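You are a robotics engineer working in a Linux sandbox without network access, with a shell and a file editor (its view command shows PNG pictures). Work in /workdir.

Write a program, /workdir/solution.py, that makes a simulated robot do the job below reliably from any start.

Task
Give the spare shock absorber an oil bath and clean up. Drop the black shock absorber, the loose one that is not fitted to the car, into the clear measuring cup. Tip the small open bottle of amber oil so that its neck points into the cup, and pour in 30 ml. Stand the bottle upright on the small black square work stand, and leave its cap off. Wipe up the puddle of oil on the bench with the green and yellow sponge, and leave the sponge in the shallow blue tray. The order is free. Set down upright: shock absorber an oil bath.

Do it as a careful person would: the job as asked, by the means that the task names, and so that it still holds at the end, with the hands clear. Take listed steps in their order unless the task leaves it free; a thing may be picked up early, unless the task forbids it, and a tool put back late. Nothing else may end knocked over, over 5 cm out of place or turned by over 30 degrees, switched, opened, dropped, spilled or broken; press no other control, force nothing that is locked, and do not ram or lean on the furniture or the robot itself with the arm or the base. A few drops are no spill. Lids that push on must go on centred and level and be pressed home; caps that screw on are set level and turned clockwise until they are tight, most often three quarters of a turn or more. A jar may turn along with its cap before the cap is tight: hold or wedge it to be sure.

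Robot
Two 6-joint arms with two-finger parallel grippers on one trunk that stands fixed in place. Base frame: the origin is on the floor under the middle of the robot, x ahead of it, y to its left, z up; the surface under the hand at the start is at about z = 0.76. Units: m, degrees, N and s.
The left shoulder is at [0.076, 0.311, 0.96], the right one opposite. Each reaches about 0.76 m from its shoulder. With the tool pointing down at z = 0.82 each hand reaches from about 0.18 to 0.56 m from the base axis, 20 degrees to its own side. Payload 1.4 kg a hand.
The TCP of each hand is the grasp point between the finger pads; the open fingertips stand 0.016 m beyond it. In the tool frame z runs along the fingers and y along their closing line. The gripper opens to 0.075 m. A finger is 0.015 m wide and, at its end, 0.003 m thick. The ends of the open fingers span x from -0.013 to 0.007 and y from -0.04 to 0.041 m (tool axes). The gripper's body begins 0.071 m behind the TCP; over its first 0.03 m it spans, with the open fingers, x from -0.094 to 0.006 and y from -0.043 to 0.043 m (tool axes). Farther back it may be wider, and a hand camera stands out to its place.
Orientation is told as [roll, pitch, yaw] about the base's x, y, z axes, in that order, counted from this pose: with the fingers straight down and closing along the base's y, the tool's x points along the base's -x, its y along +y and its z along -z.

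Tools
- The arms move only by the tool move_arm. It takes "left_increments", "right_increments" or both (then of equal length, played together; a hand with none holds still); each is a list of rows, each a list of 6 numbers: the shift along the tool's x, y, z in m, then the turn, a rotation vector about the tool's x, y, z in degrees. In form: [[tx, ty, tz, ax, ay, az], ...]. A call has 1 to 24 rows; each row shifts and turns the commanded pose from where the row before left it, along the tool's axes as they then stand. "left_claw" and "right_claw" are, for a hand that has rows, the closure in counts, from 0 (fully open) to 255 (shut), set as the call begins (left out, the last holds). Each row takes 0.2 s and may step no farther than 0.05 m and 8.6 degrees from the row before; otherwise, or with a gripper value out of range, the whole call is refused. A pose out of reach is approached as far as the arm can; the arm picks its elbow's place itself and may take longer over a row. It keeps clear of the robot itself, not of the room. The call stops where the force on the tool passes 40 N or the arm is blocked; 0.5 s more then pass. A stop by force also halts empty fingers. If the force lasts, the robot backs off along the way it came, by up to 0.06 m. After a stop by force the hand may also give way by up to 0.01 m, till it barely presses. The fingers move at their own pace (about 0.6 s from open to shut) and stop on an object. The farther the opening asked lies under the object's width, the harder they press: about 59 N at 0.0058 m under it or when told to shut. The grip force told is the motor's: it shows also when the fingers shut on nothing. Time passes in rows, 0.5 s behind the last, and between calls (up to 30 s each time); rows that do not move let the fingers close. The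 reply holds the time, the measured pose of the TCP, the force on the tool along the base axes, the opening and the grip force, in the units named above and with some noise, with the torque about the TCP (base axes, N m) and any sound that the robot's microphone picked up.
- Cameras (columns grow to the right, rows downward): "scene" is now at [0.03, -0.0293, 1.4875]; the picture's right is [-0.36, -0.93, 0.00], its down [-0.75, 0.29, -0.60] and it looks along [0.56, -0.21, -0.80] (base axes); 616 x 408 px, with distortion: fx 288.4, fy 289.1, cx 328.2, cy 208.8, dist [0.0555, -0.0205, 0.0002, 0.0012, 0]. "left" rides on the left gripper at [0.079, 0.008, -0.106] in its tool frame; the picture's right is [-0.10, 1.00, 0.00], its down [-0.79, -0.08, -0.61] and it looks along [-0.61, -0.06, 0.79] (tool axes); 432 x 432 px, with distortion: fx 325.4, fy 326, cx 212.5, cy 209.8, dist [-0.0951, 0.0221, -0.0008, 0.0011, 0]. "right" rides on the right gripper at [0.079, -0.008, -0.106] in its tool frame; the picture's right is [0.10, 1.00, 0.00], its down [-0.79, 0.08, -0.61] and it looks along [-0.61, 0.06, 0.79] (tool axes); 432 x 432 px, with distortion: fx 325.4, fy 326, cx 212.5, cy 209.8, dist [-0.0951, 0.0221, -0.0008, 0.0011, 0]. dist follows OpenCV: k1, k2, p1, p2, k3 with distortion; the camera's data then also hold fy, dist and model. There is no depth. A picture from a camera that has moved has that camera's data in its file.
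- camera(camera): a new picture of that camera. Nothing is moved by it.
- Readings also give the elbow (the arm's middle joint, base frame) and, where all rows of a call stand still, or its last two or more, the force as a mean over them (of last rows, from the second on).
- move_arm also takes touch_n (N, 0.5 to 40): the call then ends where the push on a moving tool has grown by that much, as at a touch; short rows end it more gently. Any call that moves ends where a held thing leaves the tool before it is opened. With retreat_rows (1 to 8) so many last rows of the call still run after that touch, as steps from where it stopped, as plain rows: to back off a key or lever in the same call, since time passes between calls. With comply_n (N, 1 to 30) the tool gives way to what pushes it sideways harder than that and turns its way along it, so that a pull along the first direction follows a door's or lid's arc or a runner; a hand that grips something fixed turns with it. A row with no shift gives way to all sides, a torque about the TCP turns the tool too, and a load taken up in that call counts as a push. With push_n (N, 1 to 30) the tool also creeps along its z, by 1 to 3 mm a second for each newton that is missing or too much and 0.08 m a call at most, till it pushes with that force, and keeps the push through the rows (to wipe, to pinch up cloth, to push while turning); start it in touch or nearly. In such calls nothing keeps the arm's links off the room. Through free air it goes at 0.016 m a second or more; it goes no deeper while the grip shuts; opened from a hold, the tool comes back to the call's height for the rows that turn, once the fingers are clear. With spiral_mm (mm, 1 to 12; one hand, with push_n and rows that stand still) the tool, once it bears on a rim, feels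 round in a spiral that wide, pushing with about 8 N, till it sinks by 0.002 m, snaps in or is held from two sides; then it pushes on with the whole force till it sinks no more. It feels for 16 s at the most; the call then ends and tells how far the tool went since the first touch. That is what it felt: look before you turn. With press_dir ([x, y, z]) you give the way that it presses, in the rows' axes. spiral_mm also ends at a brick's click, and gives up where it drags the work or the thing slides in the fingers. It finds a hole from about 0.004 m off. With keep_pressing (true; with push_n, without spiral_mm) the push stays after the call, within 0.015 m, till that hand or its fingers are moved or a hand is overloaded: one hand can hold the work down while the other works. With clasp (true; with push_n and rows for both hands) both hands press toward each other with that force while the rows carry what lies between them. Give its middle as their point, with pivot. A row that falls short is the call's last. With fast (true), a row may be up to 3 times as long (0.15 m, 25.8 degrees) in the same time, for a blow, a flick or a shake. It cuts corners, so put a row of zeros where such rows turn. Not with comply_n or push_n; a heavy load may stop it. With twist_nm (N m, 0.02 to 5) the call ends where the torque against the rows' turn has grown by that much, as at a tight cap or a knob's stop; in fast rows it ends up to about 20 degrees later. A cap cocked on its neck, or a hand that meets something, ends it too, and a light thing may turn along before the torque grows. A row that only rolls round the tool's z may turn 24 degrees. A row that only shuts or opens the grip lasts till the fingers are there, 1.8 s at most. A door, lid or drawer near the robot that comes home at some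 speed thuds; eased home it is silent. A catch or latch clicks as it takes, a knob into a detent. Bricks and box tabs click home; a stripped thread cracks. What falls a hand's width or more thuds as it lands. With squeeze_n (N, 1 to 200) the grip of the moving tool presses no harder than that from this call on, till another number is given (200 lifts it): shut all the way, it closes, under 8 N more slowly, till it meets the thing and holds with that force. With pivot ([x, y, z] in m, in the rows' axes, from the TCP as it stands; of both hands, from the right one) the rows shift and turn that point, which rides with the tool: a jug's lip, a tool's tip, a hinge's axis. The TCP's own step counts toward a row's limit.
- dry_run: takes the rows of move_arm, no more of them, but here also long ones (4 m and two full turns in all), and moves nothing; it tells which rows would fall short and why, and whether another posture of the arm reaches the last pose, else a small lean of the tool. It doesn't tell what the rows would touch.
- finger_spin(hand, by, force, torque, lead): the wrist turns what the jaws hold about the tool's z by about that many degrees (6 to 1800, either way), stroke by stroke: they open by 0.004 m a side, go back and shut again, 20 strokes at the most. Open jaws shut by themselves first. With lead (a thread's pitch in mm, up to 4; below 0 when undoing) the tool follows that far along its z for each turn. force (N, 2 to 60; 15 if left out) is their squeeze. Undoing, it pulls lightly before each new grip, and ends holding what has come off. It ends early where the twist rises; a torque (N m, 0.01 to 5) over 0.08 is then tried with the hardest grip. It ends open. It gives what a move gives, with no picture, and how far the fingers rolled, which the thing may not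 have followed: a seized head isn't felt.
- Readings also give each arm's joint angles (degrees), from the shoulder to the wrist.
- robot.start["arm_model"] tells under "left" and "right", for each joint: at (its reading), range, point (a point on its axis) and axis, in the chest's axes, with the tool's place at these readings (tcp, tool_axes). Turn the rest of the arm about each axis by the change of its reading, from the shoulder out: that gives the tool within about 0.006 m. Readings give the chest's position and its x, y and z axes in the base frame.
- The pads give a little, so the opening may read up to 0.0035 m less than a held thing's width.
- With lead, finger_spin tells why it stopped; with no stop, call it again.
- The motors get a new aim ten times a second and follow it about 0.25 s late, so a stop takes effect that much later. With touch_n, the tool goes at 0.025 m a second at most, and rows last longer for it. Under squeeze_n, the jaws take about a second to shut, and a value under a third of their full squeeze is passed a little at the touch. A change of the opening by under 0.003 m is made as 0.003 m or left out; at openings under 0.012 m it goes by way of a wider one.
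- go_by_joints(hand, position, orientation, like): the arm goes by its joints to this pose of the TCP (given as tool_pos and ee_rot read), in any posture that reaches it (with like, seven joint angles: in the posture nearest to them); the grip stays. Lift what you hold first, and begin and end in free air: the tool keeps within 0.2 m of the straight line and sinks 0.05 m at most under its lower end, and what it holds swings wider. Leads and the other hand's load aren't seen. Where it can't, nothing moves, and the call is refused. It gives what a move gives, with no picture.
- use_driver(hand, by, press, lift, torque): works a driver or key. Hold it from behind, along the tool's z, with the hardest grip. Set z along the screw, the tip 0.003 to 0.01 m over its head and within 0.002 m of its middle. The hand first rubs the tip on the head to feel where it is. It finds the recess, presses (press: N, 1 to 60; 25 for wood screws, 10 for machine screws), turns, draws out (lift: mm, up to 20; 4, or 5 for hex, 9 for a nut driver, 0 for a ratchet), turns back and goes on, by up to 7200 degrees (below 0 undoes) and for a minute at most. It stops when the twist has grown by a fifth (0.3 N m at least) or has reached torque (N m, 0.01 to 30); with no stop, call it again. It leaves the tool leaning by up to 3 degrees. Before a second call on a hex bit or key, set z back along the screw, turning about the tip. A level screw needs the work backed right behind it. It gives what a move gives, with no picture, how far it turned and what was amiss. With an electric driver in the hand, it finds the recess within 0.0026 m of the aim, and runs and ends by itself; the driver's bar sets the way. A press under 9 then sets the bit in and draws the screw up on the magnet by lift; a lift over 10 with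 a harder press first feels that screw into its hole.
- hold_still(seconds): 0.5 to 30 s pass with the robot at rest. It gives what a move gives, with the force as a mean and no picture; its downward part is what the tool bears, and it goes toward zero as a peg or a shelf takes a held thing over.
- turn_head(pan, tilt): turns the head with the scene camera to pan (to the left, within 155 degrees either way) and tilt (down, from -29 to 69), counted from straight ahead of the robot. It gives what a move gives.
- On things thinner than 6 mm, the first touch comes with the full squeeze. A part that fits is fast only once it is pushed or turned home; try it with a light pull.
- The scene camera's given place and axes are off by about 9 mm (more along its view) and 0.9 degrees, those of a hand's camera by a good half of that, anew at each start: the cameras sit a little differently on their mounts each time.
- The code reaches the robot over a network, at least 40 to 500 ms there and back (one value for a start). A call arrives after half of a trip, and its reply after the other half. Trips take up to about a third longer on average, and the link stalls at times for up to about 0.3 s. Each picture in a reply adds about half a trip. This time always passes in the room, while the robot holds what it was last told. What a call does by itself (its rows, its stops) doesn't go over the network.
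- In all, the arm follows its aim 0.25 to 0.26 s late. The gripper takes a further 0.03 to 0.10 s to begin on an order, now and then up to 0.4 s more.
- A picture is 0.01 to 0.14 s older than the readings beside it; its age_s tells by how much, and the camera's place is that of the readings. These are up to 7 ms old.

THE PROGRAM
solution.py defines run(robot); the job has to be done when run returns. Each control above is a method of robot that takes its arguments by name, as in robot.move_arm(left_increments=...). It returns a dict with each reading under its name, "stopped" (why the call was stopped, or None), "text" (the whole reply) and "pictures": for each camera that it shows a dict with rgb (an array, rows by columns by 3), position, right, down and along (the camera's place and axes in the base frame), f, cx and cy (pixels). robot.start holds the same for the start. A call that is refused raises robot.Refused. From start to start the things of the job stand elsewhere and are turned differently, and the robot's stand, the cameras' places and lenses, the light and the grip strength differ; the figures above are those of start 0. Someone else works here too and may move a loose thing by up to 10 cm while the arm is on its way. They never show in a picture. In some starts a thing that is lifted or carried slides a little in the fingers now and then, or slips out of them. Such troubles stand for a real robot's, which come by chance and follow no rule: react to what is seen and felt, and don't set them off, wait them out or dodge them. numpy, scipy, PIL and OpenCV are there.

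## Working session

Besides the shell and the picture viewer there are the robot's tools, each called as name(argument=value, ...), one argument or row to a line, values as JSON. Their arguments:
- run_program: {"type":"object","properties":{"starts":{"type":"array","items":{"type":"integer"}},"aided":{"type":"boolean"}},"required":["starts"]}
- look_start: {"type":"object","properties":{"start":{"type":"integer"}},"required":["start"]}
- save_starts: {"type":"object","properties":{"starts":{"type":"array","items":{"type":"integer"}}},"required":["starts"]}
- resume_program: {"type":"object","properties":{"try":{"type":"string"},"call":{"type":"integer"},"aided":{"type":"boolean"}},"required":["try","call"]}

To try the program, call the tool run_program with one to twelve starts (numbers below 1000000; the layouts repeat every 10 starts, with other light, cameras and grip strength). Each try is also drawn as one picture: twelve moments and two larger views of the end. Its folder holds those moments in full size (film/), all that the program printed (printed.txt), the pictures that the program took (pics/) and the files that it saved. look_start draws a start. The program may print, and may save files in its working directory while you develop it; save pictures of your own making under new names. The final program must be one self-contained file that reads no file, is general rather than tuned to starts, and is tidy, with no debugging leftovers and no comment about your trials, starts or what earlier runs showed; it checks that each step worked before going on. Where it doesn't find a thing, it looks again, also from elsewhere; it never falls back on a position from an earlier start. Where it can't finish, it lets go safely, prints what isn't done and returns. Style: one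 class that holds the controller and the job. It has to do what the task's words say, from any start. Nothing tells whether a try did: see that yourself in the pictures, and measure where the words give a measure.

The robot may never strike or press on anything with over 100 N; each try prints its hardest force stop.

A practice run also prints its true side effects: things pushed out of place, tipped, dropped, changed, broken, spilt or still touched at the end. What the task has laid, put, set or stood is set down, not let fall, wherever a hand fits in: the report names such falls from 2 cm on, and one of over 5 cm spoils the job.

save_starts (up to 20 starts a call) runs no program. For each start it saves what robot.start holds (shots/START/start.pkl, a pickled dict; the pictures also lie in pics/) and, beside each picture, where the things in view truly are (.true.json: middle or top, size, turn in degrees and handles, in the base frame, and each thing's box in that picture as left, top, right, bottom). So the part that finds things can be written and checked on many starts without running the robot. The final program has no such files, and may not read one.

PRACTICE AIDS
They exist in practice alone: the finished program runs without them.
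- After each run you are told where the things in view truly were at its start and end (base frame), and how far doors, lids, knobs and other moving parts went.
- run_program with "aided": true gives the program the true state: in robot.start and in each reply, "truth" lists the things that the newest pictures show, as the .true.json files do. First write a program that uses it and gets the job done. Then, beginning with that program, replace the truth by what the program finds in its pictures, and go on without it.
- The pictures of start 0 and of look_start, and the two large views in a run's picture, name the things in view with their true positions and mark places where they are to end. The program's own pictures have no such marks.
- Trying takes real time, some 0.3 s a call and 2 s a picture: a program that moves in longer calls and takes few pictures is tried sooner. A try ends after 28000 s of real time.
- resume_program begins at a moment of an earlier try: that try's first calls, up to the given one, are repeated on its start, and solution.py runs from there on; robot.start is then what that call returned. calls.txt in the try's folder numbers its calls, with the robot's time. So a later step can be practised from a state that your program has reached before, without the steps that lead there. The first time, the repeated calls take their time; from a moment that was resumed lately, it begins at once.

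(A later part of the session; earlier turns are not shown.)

```bash
cd /workdir; ls; wc -l src/*.py dev/*.py; cat src/00_head.py src/05_models.py
```

```text
build.sh
dev
pics
runs
shots
solution.py
src
start0
tmp
  100 src/00_head.py
   91 src/05_models.py
  162 src/10_state.py
  264 src/20_vision.py
  121 src/30_motion.py
  218 src/40_plan.py
   66 src/45_dose.py
  281 src/50_job.py
    2 src/98_note.py
  111 dev/base.py
   18 dev/e1.py
   24 dev/ff.py
   70 dev/hooks.py
   66 dev/s1.py
   22 dev/x1.py
   25 dev/x2.py
   28 dev/x3.py
   10 dev/x4.py
    7 dev/x5.py
   34 dev/x6.py
 1720 total
"""Oil bath for a shock absorber: pour the oil, stand the bottle away, put the shock in, wipe up.

Poses are 4x4 matrices in the base frame, lengths are metres and angles degrees. One Kalman filter
holds the errors of the arms and cameras together with the poses of the things; it is fed by
fitting the things' outlines to edges in the pictures.
"""
import re

import cv2
import numpy as np
from scipy import ndimage
from scipy.spatial.distance import cdist
from scipy.spatial.transform import Rotation

X, Y, Z = np.eye(3)
BENCH = 0.76
OPEN = 0.075
SIDES = ("left", "right")


def turn(vector):
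    """Pose(s) turned by a rotation vector."""
    vector = np.asarray(vector, float)
    pose = np.tile(np.eye(4), vector.shape[:-1] + (1, 1))
    matrices = Rotation.from_rotvec(vector.reshape(-1, 3), degrees=True).as_matrix()
    pose[..., :3, :3] = matrices.reshape(vector.shape + (3,))
    return pose


def about(axis, angle):
    return turn(np.multiply.outer(angle, axis))


def shift(vector):
    vector = np.asarray(vector, float)
    pose = np.tile(np.eye(4), vector.shape[:-1] + (1, 1))
    pose[..., :3, 3] = vector
    return pose


def along(axis, length):
    return shift(np.multiply.outer(length, axis))


def nudge(six):
    """Pose(s) from a shift and a rotation vector."""
    return shift(six[..., :3]) @ turn(six[..., 3:])


def place(pose):
    return pose[..., :3, 3]


def rotvec(pose):
    return Rotation.from_matrix(pose[..., :3, :3]).as_rotvec(degrees=True)


def heading(vector):
    return np.degrees(np.arctan2(vector[..., 1], vector[..., 0]))


def length(vector):
    return np.linalg.norm(vector, axis=-1)


def apply(pose, points):
    return points @ np.swapaxes(pose[..., :3, :3], -1, -2) + pose[..., None, :3, 3]


def hand(yaw, lean=0.0, side=0.0):
    """Tool attitude: fingers down, tipped forward by lean and sideways by side, facing yaw."""
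    return about(Z, yaw) @ about(X, side) @ about(Y, 180.0 - np.asarray(lean))


def grid(*axes):
    """Every combination of the given values, one flat array for each argument."""
    return [a.ravel().astype(float) for a in np.meshgrid(*axes, indexing="ij")]


def rings(profile, count=32):
    """Points of a body of revolution about z, from (height, radius) pairs."""
    angle = np.linspace(0, 2 * np.pi, count, endpoint=False)
    return np.array([(r * np.cos(a), r * np.sin(a), z) for z, r in profile for a in angle])


def pillow(wide, profile):
    """Points of the sponge between the fingers, where its ends bulge, from (height, inset) pairs."""
    across = np.sin(np.radians(np.linspace(-90, 90, 15)))
    return np.array([(end * (.048 - .003 * v ** 2 - .008 * v ** 18 - inset), v * (wide / 2 - inset), z)
                     for z, inset in profile for end in (-1, 1) for v in across])


def slab(long, wide, corner, profile):
    """Points of a box with rounded corners, from (height, inset) pairs."""
    angle = np.radians(np.linspace(0, 90, 5))
    return np.array([(i * (long / 2 - corner + (corner - inset) * np.cos(a)),
                      j * (wide / 2 - corner + (corner - inset) * np.sin(a)), z)
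                     for z, inset in profile for i in (-1, 1) for j in (-1, 1) for a in angle])


def ramp(value, zero, one):
    return np.clip((value - zero) / (one - zero), 0, 1)


# The things, each in a frame that lies in the middle of its foot.
CUP_HEIGHT, CUP_RIM, CUP_FOOT = 0.060, 0.0285, 0.0205
CUP_FLOOR, CUP_BORE, CUP_FLARE = 0.003, 0.0203, 0.114
MOUTH = 0.108
STAND_TOP = 0.050
TRAY_RIM, TRAY_FLOOR = 0.020, 0.003
BOTTLE = rings([(0, .022), (.023, .022), (.046, .022), (.058, .022), (.069, .022), (.077, .0175),
                (.085, .013), (.092, .0115), (.100, .0085), (MOUTH, .0085)], 10)
SHOCK_AXIS = along(Z, 0.008) @ about(Y, 90.0)

# Outlines: convex parts as (material, points, the span of heights whose outline can be trusted).
SHAPES = {
    "tray": [("blue", slab(.100, .075, .010, [(0, .002), (.003, 0), (.019, 0), (.020, .001)]), (-1, 1))],
    "sponge": [("green", slab(.090, .060, .008, [(.025, 0), (.030, 0), (.032, .002)]), (-1, 1)),
               ("sponge", slab(.090, .060, .008, [(0, .002), (.002, 0), (.030, 0)]), (-1, .022))],
    "stand": [("dark", slab(.100, .080, .008, [(.043, 0), (.048, 0), (.050, .002)]), (-1, 1)),
              ("dark", slab(.108, .086, .008, [(0, 0), (.006, 0)]), (-1, 1))],
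    "shock": [("deep", apply(SHOCK_AXIS, rings([(-.022, .005), (-.018, .0078), (.018, .0078),
                                                (.022, .005)], 16)), (-1, 1)),
              ("deep", apply(SHOCK_AXIS, rings([(-.0305, .001), (-.028, .003), (.028, .003),
                                                (.0305, .001)], 12)), (-1, 1))],
    "bottle": [("amber", rings([(.0013, .0203), (.004, .0209), (.030, .0209)]), (-1, .014)),
               ("collar", rings([(.0893, .0112), (.0903, .0121), (.0913, .0112)]), (-1, 1))],
    "cup": [("glass", rings([(0, CUP_FOOT), (CUP_HEIGHT, CUP_RIM)]), (-1, 1))],
}
SQUEEZED = [("green", pillow(.060, [(.025, 0), (.030, 0), (.032, .002)]), (-1, 1)),
            ("sponge", pillow(.064, [(0, .002), (.002, 0), (.030, 0)]), (-1, .022))]
FROM_ABOVE = {"bottle": [("shade", rings([(0, .021), (.002, .022), (.069, .022), (.092, .0115)]), (-1, .085))],
              "stand": [("dark", slab(.100, .080, .008, [(0, -.003), (.006, -.003), (.048, 0), (.050, .002)]), (-1, 1))]}
CLOUDS = {name: np.concatenate([part[1] for part in parts]) for name, parts in SHAPES.items()} | {"bottle": BOTTLE}
# What tells a thing from others of its outline: a material, and the points where it shows.
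SIGNS = {"tray": ("blue", rings([(.004, .025)], 12)), "sponge": ("green", rings([(.032, .02)], 12)),
         "stand": ("dark", rings([(.050, .03)], 12)), "cup": ("haze", rings([(.045, .015)], 12)),
         "shock": ("spring", np.outer(np.linspace(-.012, .012, 8), X) + .010 * Z),
         "bottle": ("golden", rings([(.004, .012), (.004, .017)], 12))}
# Room taken on the bench: half length, half width, rounding around these, height.
FOOTPRINTS = {"tray": (.045, .033, .005, TRAY_RIM), "sponge": (.040, .025, .005, .032),
              "stand": (.047, .037, .005, STAND_TOP), "shock": (.023, 0, .008, .016),
              "bottle": (0, 0, .022, MOUTH), "cup": (0, 0, CUP_RIM, CUP_HEIGHT)}
ROUND = ("bottle", "cup")
ARM = {"bottle": "left", "shock": "left", "sponge": "right"}
# Least and greatest opening of a good hold, opening on the way there, opening asked, squeeze in N.
GRIPS = {"bottle": (.034, .048, OPEN, 0, 25), "shock": (.006, .021, .040, 0, 20),
         "sponge": (.020, .050, OPEN, .040, 200)}

# The steps in their order: the things that each needs, and what is amiss while it is not done.
STEPS = {"wipe": (("sponge",), "the puddle is not wiped up"),
         "stow_sponge": (("sponge", "tray"), "the sponge is not in the tray"),
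         "seat_sponge": ((), "the sponge does not lie flat in the tray"),
         "pour": (("bottle", "cup"), "the cup does not hold 30 ml of oil"),
         "stand_bottle": (("bottle", "stand"), "the bottle is not on the work stand"),
         "bathe_shock": (("shock", "cup"), "the shock absorber is not in the cup")}
TRIES = 6
PRESS_OPENING = 0.034

DOSE = 30.0
READY, FIRST, DEEPEST = 35.0, 70.0, 110.0
# Millilitres for each degree past the brink of pouring: in one short tip, and when left to drain.
TIP_YIELD, DRAIN_YIELD = 1.8, 4.5
NEVER = 1000.0

# The gripper in the tool frame; a finger's y counts outward from its pad.
FINGERTIP = np.array([(.005, 0, .016), (.005, .002, .016), (-.005, 0, .016), (.006, 0, 0), (.006, .0055, 0),
                      (-.020, 0, 0)])
FINGER_SHANK = np.array([(.006, .005, 0), (.006, .022, -.050), (.006, 0, -.050), (-.020, 0, 0),
                         (-.050, 0, -.035), (.006, 0, 0)])
FINGER_BALLS = np.array([(.004, .0015, .014, .002), (-.004, .0015, .014, .002), (.002, .004, -.005, .004),
                         (-.020, .004, -.005, .004), (0, .007, -.025, .007), (-.020, .007, -.025, .007),
                         (-.037, .007, -.027, .007), (-.004, .010, -.050, .011), (-.030, .010, -.050, .011),
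                         (-.060, .010, -.050, .011), (-.084, .010, -.062, .011)])
BODY_BALLS = np.array([(x, y, -.086, .017) for x in (-.079, -.044, -.009) for y in (-.028, 0, .028)]
                      + [(-.044, 0, -.125, .035), (-.044, 0, -.166, .040), (.079, 0, -.113, .024),
                         (.040, 0, -.113, .008)])

# Joints: azimuth, shoulder, elbow, wrist pitch, wrist yaw, roll.
UPPER_ARM, FOREARM, WRIST_LINK, SHOULDER_OFFSET, LIMB_RADIUS = 0.264, 0.2522, 0.074, 0.020, 0.06
TRUNK_FRONT, TRUNK_TOP = 0.17, 0.93
WRIST = np.array([-0.044, 0.0, -0.1664])
JOINT_LOW = np.array([-120, -88, 17, -74, -88, -118])
JOINT_HIGH = np.array([120, 118, 161, 101, 88, 118])
ELBOW_RESERVE = np.array([0, 0, 4, 0, 0, 0])
FRICTION = np.array([0.2, 0.7, 0.4, 0.25, 0.28, 0.33])
SAG = np.array([0.0, 0.05, -0.25, 0.15, 0.0, 0.0])
BOTTLE_SAG = np.array([0.0, -0.3, -0.2, -0.2, 0.0, 0.0])
DRIFT = np.array([0.15, 0.2, 0.2, 0.3, 0.3, 0.3])
```

```bash
cd /workdir; cat src/10_state.py src/20_vision.py
```

```text
class OilBath:
    def __init__(self, robot):
        self.robot = robot
        self.reading = start = robot.start
        chest = np.array(start["chest position"])
        self.shoulder, self.mount = {}, {}
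        for side in SIDES:
            points = np.array(start["arm_model"][side]["point"]) @ np.array(start["chest axes"]) + chest
            self.shoulder[side] = np.r_[points[0, :2], points[1, 2]]
            self.mount[side] = np.linalg.inv(self.read_pose(side)) @ self.told_pose(start["pictures"][side])
        self.command = {side: self.read_pose(side) for side in SIDES}
        self.lead = dict.fromkeys(SIDES, 0.0)
        self.posture = {side: self.joints(side) for side in SIDES}

        spreads = {("mount", "scene"): [.005, .005, .008, .6, .6, .6]}
        for side in SIDES:
            spreads["joints", side] = [.5, .6, .6, 2, 2, 2]
            spreads["drift", side] = DRIFT
            spreads["mount", side] = [.003, .003, .005, .4, .4, .4]
        spreads.update({name: np.zeros(6) for name in SHAPES})
        self.slot = {key: slice(6 * i, 6 * i + 6) for i, key in enumerate(spreads)}
        self.cov = np.diag(np.concatenate(list(spreads.values())) ** 2)
        self.state = np.zeros(len(self.cov))
        self.anchor = {}
        self.holder = {}
        self.support = {}
        self.origin = {}
        self.misses = {}
        self.white = {}
        self.shots = {}
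        self.done = set()
        self.poured = 0.0
        self.puddle = None

    # ---------------------------------------------------------------- kinematics

    def skeleton(self, side, q):
        """Shoulder, elbow and the two joints of the wrist."""
        slopes = np.radians(np.cumsum(q[..., 1:4], -1))
        links = np.stack([np.sin(slopes), 0 * slopes, np.cos(slopes)], -1) * [[UPPER_ARM], [FOREARM], [WRIST_LINK]]
        points = SHOULDER_OFFSET * X + np.tri(4, 3, -1) @ links
        return apply(shift(self.shoulder[side]) @ about(Z, q[..., 0]), points)

    def forward(self, side, q):
        return (shift(self.skeleton(side, q)[..., 3, :]) @ about(Z, q[..., 0]) @ about(Y, q[..., 1:4].sum(-1))
                @ about(X, -q[..., 4]) @ about(Z, q[..., 5]) @ shift(-WRIST))

    def inverse(self, side, pose):
        """Joint angles for a pose; a pose out of reach gives a straight elbow."""
        wrist = place(pose @ shift(WRIST)) - self.shoulder[side]
        azimuth = heading(wrist)
        local = about(Z, -azimuth) @ pose
        pitch = np.arctan2(local[..., 0, 2], local[..., 2, 2]) % (2 * np.pi)
        yaw = np.arcsin(np.clip(local[..., 1, 2], -1, 1))
        roll = heading((about(X, np.degrees(yaw)) @ about(Y, -np.degrees(pitch)) @ local)[..., :3, 0])
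        out = length(wrist[..., :2]) - SHOULDER_OFFSET - WRIST_LINK * np.sin(pitch)
        up = wrist[..., 2] - WRIST_LINK * np.cos(pitch)
        elbow = np.arccos(np.clip((out ** 2 + up ** 2 - UPPER_ARM ** 2 - FOREARM ** 2)
                                  / (2 * UPPER_ARM * FOREARM), -1, 1))
        shoulder = np.arctan2(out, up) - np.arctan2(FOREARM * np.sin(elbow), UPPER_ARM + FOREARM * np.cos(elbow))
        return np.stack([azimuth, *np.degrees([shoulder, elbow, pitch - shoulder - elbow, yaw]), roll], -1)

    def slack(self, side, pose):
        """How far the joints stay from their limits at a pose; below zero it is out of reach."""
        q = self.inverse(side, pose)
        return np.minimum(q - JOINT_LOW, JOINT_HIGH - q).min(-1)

    def read_pose(self, side):
        roll, pitch, yaw = self.reading[side + "_ee_rot"]
        return shift(self.reading[side + "_tool_pos"]) @ about(Z, yaw) @ about(Y, pitch) @ hand(0, 0, roll)

    def joints(self, side):
        return self.inverse(side, self.read_pose(side))

    def opening(self, side):
        return self.reading[side + "_opening"]

    # ---------------------------------------------------------------- estimate

    def offsets(self, side, state=None):
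        state = self.state if state is None else state
        return state[..., self.slot["joints", side]] + state[..., self.slot["drift", side]]

    def tool(self, side, state=None):
        return self.forward(side, self.joints(side) + self.offsets(side, state))

    def pose(self, name, state=None):
        """Where a thing is; the name of an arm stands for its tool."""
        if name in SIDES:
            return self.tool(name, state)
        if name not in self.anchor:
            raise RuntimeError(f"the {name} has not been found")
        state = self.state if state is None else state
        pose = self.anchor[name] @ nudge(state[..., self.slot[name]])
        return self.tool(self.holder[name], state) @ pose if name in self.holder else pose

    def grasp_of(self, name):
        """The tool's pose in the frame of the thing that it holds."""
        return np.linalg.inv(self.pose(name)) @ self.tool(self.holder[name])

    def loosened(self, name, spread):
        """The covariance with all that was known of one thing replaced by this spread."""
        cov, slot = self.cov.copy(), self.slot[name]
        cov[slot], cov[:, slot] = 0, 0
        cov[slot, slot] = np.diag(np.square(spread))
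        return cov

    def spread(self, name, size=1.0):
        """How far a thing may have got from where it is believed to be."""
        if name in self.holder:
            return size * np.array([.015, .003, .015, 3, 15, 0 if name in ROUND else 5])
        if self.support.get(name) == "tray":
            return size * np.array([.03, .03, .01, 15, 15, 15])
        return size * np.array([.03, .03, 0, 0, 0, 0 if name in ROUND else 15])

    def assume(self, name, pose, on=None, size=1.0):
        """Start afresh with a thing at this pose: on the bench, on another thing or on an arm."""
        self.holder.pop(name, None)
        self.support.pop(name, None)
        if on in SIDES:
            self.holder[name] = on
            pose = np.linalg.inv(self.tool(on)) @ pose
        elif on:
            self.support[name] = on
        self.anchor[name] = pose
        self.misses[name] = 0
        self.state[self.slot[name]] = 0
        self.cov = self.loosened(name, self.spread(name, size))

    def jostle(self, name, size):
        """Allow that a touch has shifted a thing."""
        self.cov[self.slot[name], self.slot[name]] += np.diag(self.spread(name, size) ** 2)

    def age(self, side):
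        """The part of an arm's error that goes with its posture fades as the arm moves on."""
        q, slot = self.joints(side), self.slot["drift", side]
        kept = np.exp(-length(q - self.posture[side]) / 60 - 0.02)
        self.posture[side] = q
        self.state[slot] *= kept
        self.cov[slot] *= kept
        self.cov[:, slot] *= kept
        self.cov[slot, slot] += np.diag((1 - kept ** 2) * DRIFT ** 2)

    def correct(self, shot, name, edges, state, cov, rounds=2):
        """Robust iterated Kalman update by edges: new state, covariance and how surprising it was."""
        points, pixels, normals, weights, scale = edges
        steps = np.vstack([np.zeros(len(state)), 1e-5 * np.eye(len(state))])
        depth = length(place(self.pose(name, state)) - place(self.camera(shot, state)))
        shared = 0.25 + (0.0004 * shot["f"] / depth) ** 2
        for _ in range(rounds):
            misses = ((self.pixels(shot, name, points, state + steps) - pixels) * normals).sum(-1)
            slope = (misses[1:] - misses[0]).T / 1e-5
            trust = weights / (1 + (misses[0] / scale) ** 2) + 1e-4
            noise = np.diag(0.5 * max(1, len(points) / 25) / trust) + shared * (1 + normals @ normals.T)
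            expected = slope @ cov @ slope.T
            gain = np.linalg.solve(expected + noise, slope @ cov).T
            news = slope @ (state - self.state) - misses[0]
            state = self.state + gain @ news
        pull = np.linalg.solve(expected + noise, news)
        cov = cov - gain @ slope @ cov
        return state, (cov + cov.T) / 2, pull @ expected @ pull

    # ---------------------------------------------------------------- vision

    @staticmethod
    def told_pose(picture):
        pose = shift(picture["position"])
        pose[:3, :3] = Rotation.from_matrix(np.c_[picture["right"], picture["down"], picture["along"]]).as_matrix()
        return pose

    def camera(self, shot, state=None):
        state = self.state if state is None else state
        name = shot["camera"]
        pose = self.tool(name, state) @ self.mount[name] if name in SIDES else self.told_pose(shot)
        return pose @ nudge(state[..., self.slot["mount", name]])

    @staticmethod
    def lens(shot, points):
        """Pixels of points given in the camera's frame."""
        depth = np.maximum(points[..., 2], 0.01)
        x, y = np.clip(points[..., 0] / depth, -1.5, 1.5), np.clip(points[..., 1] / depth, -1.5, 1.5)
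        k1, k2, p1, p2, k3 = shot["dist"]
        r = x * x + y * y
        gain = 1 + r * (k1 + r * (k2 + r * k3))
        return np.stack([shot["cx"] + shot["f"] * (x * gain + 2 * p1 * x * y + p2 * (r + 2 * x * x)),
                         shot["cy"] + shot["fy"] * (y * gain + 2 * p2 * x * y + p1 * (r + 2 * y * y))], -1)

    def pixels(self, shot, name, points, state=None):
        """Pixels of points given in a thing's frame, or in the base frame if there is no name."""
        frame = np.linalg.inv(self.camera(shot, state))
        return self.lens(shot, apply(frame @ self.pose(name, state) if name else frame, points))

    @staticmethod
    def sample(image, pixels, blank=np.nan):
        flat = np.asarray(pixels, np.float32).reshape(-1, pixels.shape[-2], 2)
        values = cv2.remap(image, flat, None, cv2.INTER_LINEAR, borderValue=(blank,) * 3)
        return values.reshape(pixels.shape[:-1] + image.shape[2:])

    @staticmethod
    def fill(mask, pixels):
        cv2.fillConvexPoly(mask, cv2.convexHull(np.round(pixels).astype(np.int32)), 1)

    def fingers(self, side, points):
        return [(points + Y * self.opening(side) / 2) * (1, sign, 1) for sign in (-1, 1)]

    def shoot(self, camera):
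        """A new picture, its colours scaled so that the bench is white."""
        shot = dict(self.robot.camera(camera=camera)["pictures"][camera], camera=camera, materials={})
        rgb = shot["rgb"].astype(np.float32)
        hidden = np.zeros(rgb.shape[:2], np.uint8)
        if camera in SIDES:
            self.age(camera)
            for finger in self.fingers(camera, np.r_[FINGERTIP, FINGER_SHANK, [(0, .03, -.075), (-.09, 0, -.075)]]):
                self.fill(hidden, self.pixels(shot, camera, finger))
            hidden[int(self.pixels(shot, camera, np.array([[.006, 0, -.057]]))[0, 1]):] = 1
        shot["gripper"] = cv2.dilate(hidden, np.ones((9, 9), np.uint8))
        bench = np.stack(grid(np.arange(.36, .75, .008), np.arange(-.4, .45, .008), [BENCH]), -1)
        colours = self.sample(np.where(shot["gripper"][..., None], 0, rgb), self.pixels(shot, None, bench), 0)
        low, high = colours.min(1), colours.max(1)
        colours = colours[(low > 70) & (low > 0.68 * high) & (high < 253)]
        if len(colours) > 40:
            self.white[camera] = np.median(colours[colours[:, 1] > 0.7 * np.percentile(colours[:, 1], 85)], 0)
        shot["colour"] = rgb / self.white.get(camera, np.percentile(rgb, 90, (0, 1))).astype(np.float32)
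        self.shots[camera] = shot
        return shot

    def material(self, shot, name):
        """An image that steps up by one from the surroundings into a material."""
        if name not in shot["materials"]:
            red, green, blue = np.moveaxis(cv2.GaussianBlur(shot["colour"], (0, 0), 0.7) + 0.02, -1, 0)
            light, warm, cool = (red + green + blue) / 3, red / green, blue / green
            scourer = ramp(warm, .95, .83) * ramp(cool, 1.0, .92)
            foam = ramp(cool, .75, .55) * ramp(warm, 1.45, 1.30)
            tinted = ramp(np.maximum(abs(warm - 1), abs(cool - 1)), .12, .3)
            image = {
                "green": lambda: scourer,
                "sponge": lambda: np.maximum(scourer, foam),
                "blue": lambda: ramp(blue / red, 1.2, 1.7),
                "collar": lambda: ramp(light / ndimage.grey_closing(light, 13), .85, .6) * ramp(blue / red, .72, .9),
                "dark": lambda: ramp(light, .70, .40) * (1 - tinted),
                "deep": lambda: np.maximum(ramp(light, .68, .40), tinted * ramp(warm, 1.1, 1.25)),
                "spring": lambda: ramp(warm, 1.08, 1.2) * ramp(cool, .88, 1.0) * ramp(light, .7, .5),
                "golden": lambda: ramp(blue / red, .94, .82) * ramp(warm, .97, 1.02) * ramp(warm, 1.65, 1.45),
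                "haze": lambda: ramp(light, .42, .52) * ramp(light, 1.02, .9) * (1 - tinted),
                "shade": lambda: np.where(ndimage.maximum_filter((light < .28) | (blue < .42 * red), 3),
                                          np.nan, -np.log(light) / .22),
                "bath": lambda: ramp(blue / red, .92, .80) * ramp(light, .2, .3),
                "black": lambda: ramp(red, .36, .26) * ramp(blue / red, .4, .6),
                "bench": lambda: ramp(light, .42, .52) * (1 - tinted),
                "amber": lambda: ramp(blue / red, .88, .70) * ramp(warm, 1.65, 1.45)
                * ramp(warm - 1, 0.01, 0.02 + 0.45 * abs(1 - cool)) ** 3,
                "oil": lambda: ramp(cool, .93, .84) * ramp(warm, 1.10, 1.06) * ramp(warm, .88, .94)
                * ramp(cool, .50, .60) * ramp(light, .35, .5),
                "glass": lambda: np.where(ndimage.maximum_filter((light < .42) | (tinted > .3), 3),
                                          np.nan, -np.log(light) / .18),
            }[name]()
            shot["materials"][name] = image.astype(np.float32)
        return shot["materials"][name]

    def parts(self, shot, name):
        if name == "sponge" and name in self.holder:
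            return SQUEEZED
        if self.support.get(name) == "tray":
            return SHAPES[name][:1]
        if name not in SIDES:
            eye = place(np.linalg.inv(self.pose(name)) @ self.camera(shot))
            return FROM_ABOVE[name] if name in FROM_ABOVE and eye[2] > 0.62 * length(eye) else SHAPES[name]
        return ([("dark", tip, (.001, 1)) for tip in self.fingers(name, FINGERTIP)]
                + [("dark", shank, (-.035, -.004)) for shank in self.fingers(name, FINGER_SHANK)])

    def outline(self, shot, name, state=None, parts=None):
        """Samples of a thing's outline for each part: material, points, pixels, outward normals.

        Also returns the share of the outline that the camera can see.
        """
        frame = np.linalg.inv(self.camera(shot, state)) @ self.pose(name, state)
        hulls, found, total = [], [], 0
        for material, points, span in parts or self.parts(shot, name):
            pixels = self.lens(shot, apply(frame, points))
            order = cv2.convexHull(pixels.astype(np.float32), returnPoints=False).ravel()
            order = np.r_[order, order[0]]
            sides = np.diff(pixels[order], axis=0)
            normals = sides[:, ::-1] * (1, -1) / (length(sides)[:, None] + 1e-9)
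            hulls.append((material, span, points[order], pixels[order], normals))
        for material, (low, high), corners, polygon, normals in hulls:
            run = np.r_[0, np.cumsum(length(np.diff(polygon, axis=0)))]
            at = np.arange(0.5, run[-1], max(2.0, run[-1] / 70))
            points = np.stack([np.interp(at, run, c) for c in corners.T], -1)
            pixels, outward = self.lens(shot, apply(frame, points)), normals[np.searchsorted(run, at) - 1]
            keep = (points[:, 2] > low) & (points[:, 2] < high)
            for other in hulls:
                if other[0] == material and other[3] is not polygon:
                    keep &= (((pixels + 2 * outward)[:, None] - other[3][:-1]) * other[4]).sum(-1).max(1) > 0
            total += keep.sum()
            keep &= ((pixels > 4) & (pixels < np.array(shot["rgb"].shape[1::-1]) - 5)).all(1)
            keep[keep] = shot["hidden"][tuple(pixels[keep].astype(int).T[::-1])] == 0
            if keep.any():
                found.append((material, points[keep], pixels[keep], outward[keep]))
        return found, sum(len(part[1]) for part in found) / max(total, 1)

    def hide(self, shot, name, covers):
        """Mark what the gripper and the covering things hide from view."""
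        shot["hidden"] = shot["gripper"] * (name not in SIDES)
        for other in covers:
            if (apply(np.linalg.inv(self.camera(shot)) @ self.pose(other), CLOUDS[other])[:, 2] > 0.03).all():
                self.fill(shot["hidden"], self.pixels(shot, other, CLOUDS[other]))

    def masked(self, shot, material):
        return np.where(shot["hidden"], np.float32(np.nan), self.material(shot, material))

    @staticmethod
    def balance(normals):
        """Weights that give each direction of an outline the same say."""
        weights = 1 / (2 + (np.maximum(normals @ normals.T, 0) ** 8).sum(1))
        return weights / weights.sum()

    def slide(self, shot, outline, reach):
        """The shift in the picture, within reach, that lays an outline best on its material."""
        _, pixels, normals = map(np.concatenate, list(zip(*outline))[1:])
        gap = 1.2 + 0.025 * np.ptp(pixels, axis=0).max()
        weights = self.balance(normals)
        shifts = np.stack(grid(*[np.linspace(-reach, reach, 2 * int(reach / max(1, gap / 2)) + 1)] * 2), -1)
        scores = []
        for material, _, pixels, normals in outline:
            outer = inner = self.masked(shot, material)
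            if material in ("collar", "deep") and shot["camera"] in SIDES:
                inner = ndimage.maximum_filter(np.nan_to_num(outer), int(gap) * 2 - 1)
            moved = pixels + shifts[:, None]
            inside = self.sample(inner, moved - gap * normals)
            outside = np.maximum(self.sample(outer, moved + gap * normals), self.sample(outer, moved + 2.5 * gap * normals))
            scores.append(np.nan_to_num(np.clip(inside - outside, -0.3, 1)))
        score = np.concatenate(scores, 1) @ weights
        best = np.argmax(score - 0.03 * length(shifts) / reach)
        return shifts[best], score[best]

    def edges(self, shot, outline, reach):
        """The edge across each sample of an outline: points, pixels, normals, weights, scale."""
        offsets = np.arange(-reach - 2, reach + 2.1, 0.5)
        rows = []
        for material, points, pixels, normals in outline:
            line = pixels[:, None] + offsets[:, None] * normals[:, None]
            level = self.sample(self.masked(shot, material), line)
            step = np.nan_to_num(np.clip(np.fmax(level[:, :-8], level[:, 2:-6]) - level[:, 8:], 0, 1))
            colour = ndimage.gaussian_filter1d(self.sample(shot["colour"], line, 0), 1.6, axis=1, order=1)
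            score = step * length(colour)[:, 4:-4]
            best = (score * np.exp(-(offsets[4:-4] / (1.5 * reach)) ** 2)).argmax(1)
            near = np.abs(np.arange(score.shape[1]) - best[:, None]) <= 2
            peak = (score * near) ** 2 + 1e-12 * near
            across = peak @ offsets[4:-4] / peak.sum(1)
            rows.append((points, pixels + across[:, None] * normals, normals, step[np.arange(len(best)), best]))
        return (*map(np.concatenate, zip(*rows)), reach / 2)

    def see(self, shot, name, stray=0.025, least=0.4):
        """Fit a thing near its believed place and update the estimate; tells whether it was found."""
        def distance(thing):
            return length(place(self.pose(thing) @ along(Z, FOOTPRINTS[thing][3])) - place(self.camera(shot)))

        self.hide(shot, name, [] if name in SIDES or name in self.holder else
                  [other for other in self.anchor if other != "cup" and distance(other) < distance(name)])
        outline, visible = self.outline(shot, name)
        if visible < 0.3:
            return False
        loose = self.cov if name in SIDES else self.loosened(name, self.spread(name))
        steps = np.vstack([np.zeros(len(self.state)), 1e-5 * np.eye(len(self.state))])
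        middle = self.pixels(shot, name, outline[0][1].mean(0)[None], self.state + steps)[:, 0]
        slope = (middle[1:] - middle[0]).T / 1e-5
        depth = length(place(self.pose(name)) - place(self.camera(shot)))
        reach = 0 if stray is None else 3 * np.sqrt(np.diag(slope @ self.cov @ slope.T).max()) + stray * shot["f"] / depth
        offset, _ = self.slide(shot, outline, np.clip(reach, 3, 30 if name in self.holder else 90))
        points, pixels, normals = map(np.concatenate, list(zip(*outline))[1:])
        edges = (points, pixels + offset, normals, np.full(len(points), 0.1), 100.0)
        state = self.correct(shot, name, edges, self.state, loose)[0]
        for reach in (3, 2, 2) if shot["camera"] == "scene" else (7, 5, 3, 2):
            outline, visible = self.outline(shot, name, state)
            if visible < 0.3:
                return False
            edges = self.edges(shot, outline, reach)
            state, cov, surprise = self.correct(shot, name, edges, state, loose)
        points, pixels, normals, weights, _ = edges
        misses = ((self.pixels(shot, name, points, state) - pixels) * normals).sum(-1)
        quality = self.balance(normals) @ (weights * (np.abs(misses) < 1.2 + 0.0008 * shot["f"] / depth))
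        self.note("see", shot, name, state, edges, quality, surprise)
        if quality < least or surprise > 25:
            return False
        unmoved = self.correct(shot, name, edges, state, self.cov)
        self.note("unmoved", unmoved[2])
        self.state, self.cov = unmoved[:2] if unmoved[2] < 14 else (state, cov)
        return True

    def search(self, shot, name, within):
        """Look for a thing in a picture taken from above: within reach of its last place, if it had one."""
        material, points, _ = FROM_ABOVE.get(name, SHAPES[name])[0]
        sign, marks = SIGNS[name]
        self.hide(shot, name, self.holder)
        xs, ys = np.arange(.28, .84, .004), np.arange(-.50, .50, .004)
        spots = np.stack(grid(xs, ys, [BENCH]), -1).reshape(len(xs), len(ys), 3)
        view = self.sample(self.masked(shot, material), self.pixels(shot, None, spots + Z * points[:, 2].mean()))
        view = np.clip(np.nan_to_num(view), 0, 1.5)
        blur = np.ptp(points[:, 1]) / 3 / .004
        blob = ndimage.gaussian_filter(view, blur) - ndimage.gaussian_filter(view, 2.5 * blur)
        near = name not in self.anchor or length((spots - self.spot(name))[..., :2]) < within
        peaks = np.argwhere((blob == ndimage.maximum_filter(blob, 5)) & (blob > 0.03) & near)
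        peaks = peaks[np.argsort(-blob[tuple(peaks.T)])[:80 if name in ROUND else 14]]
        before = dict(self.anchor), dict(self.support), self.state.copy(), self.cov
        guesses = []
        for spot in spots[tuple(peaks.T)]:
            for yaw in [0.0] if name in ROUND else np.arange(0.0, 180, 12):
                self.assume(name, shift(spot) @ about(Z, yaw))
                outline, visible = self.outline(shot, name)
                if visible < 0.6:
                    continue
                corner = self.pixels(shot, None, spot + np.array([0 * X, 0.01 * X, 0.01 * Y]))
                scale = (corner[1:] - corner[0]).T / 0.01
                offset, score = self.slide(shot, outline, length(scale[:, 1]) * (0.028 if name in ROUND else 0.014))
                shown = np.sort(np.nan_to_num(self.sample(self.masked(shot, sign), self.pixels(shot, name, marks) + offset)))
                guesses.append((score * np.sqrt(shown[len(shown) * 2 // 3:].mean()),
                                shift(np.r_[np.linalg.solve(scale, offset), 0]) @ self.anchor[name]))
        if guesses:
            score, pose = max(guesses, key=lambda guess: guess[0])
            self.note("search", name, sorted(((round(float(g[0]), 2), place(g[1])[:2]) for g in guesses), key=lambda g: -g[0]))
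            self.assume(name, pose)
            if score > 0.4 and self.see(shot, name, stray=None):
                return True
        self.anchor, self.support, self.state, self.cov = before
        return False
```

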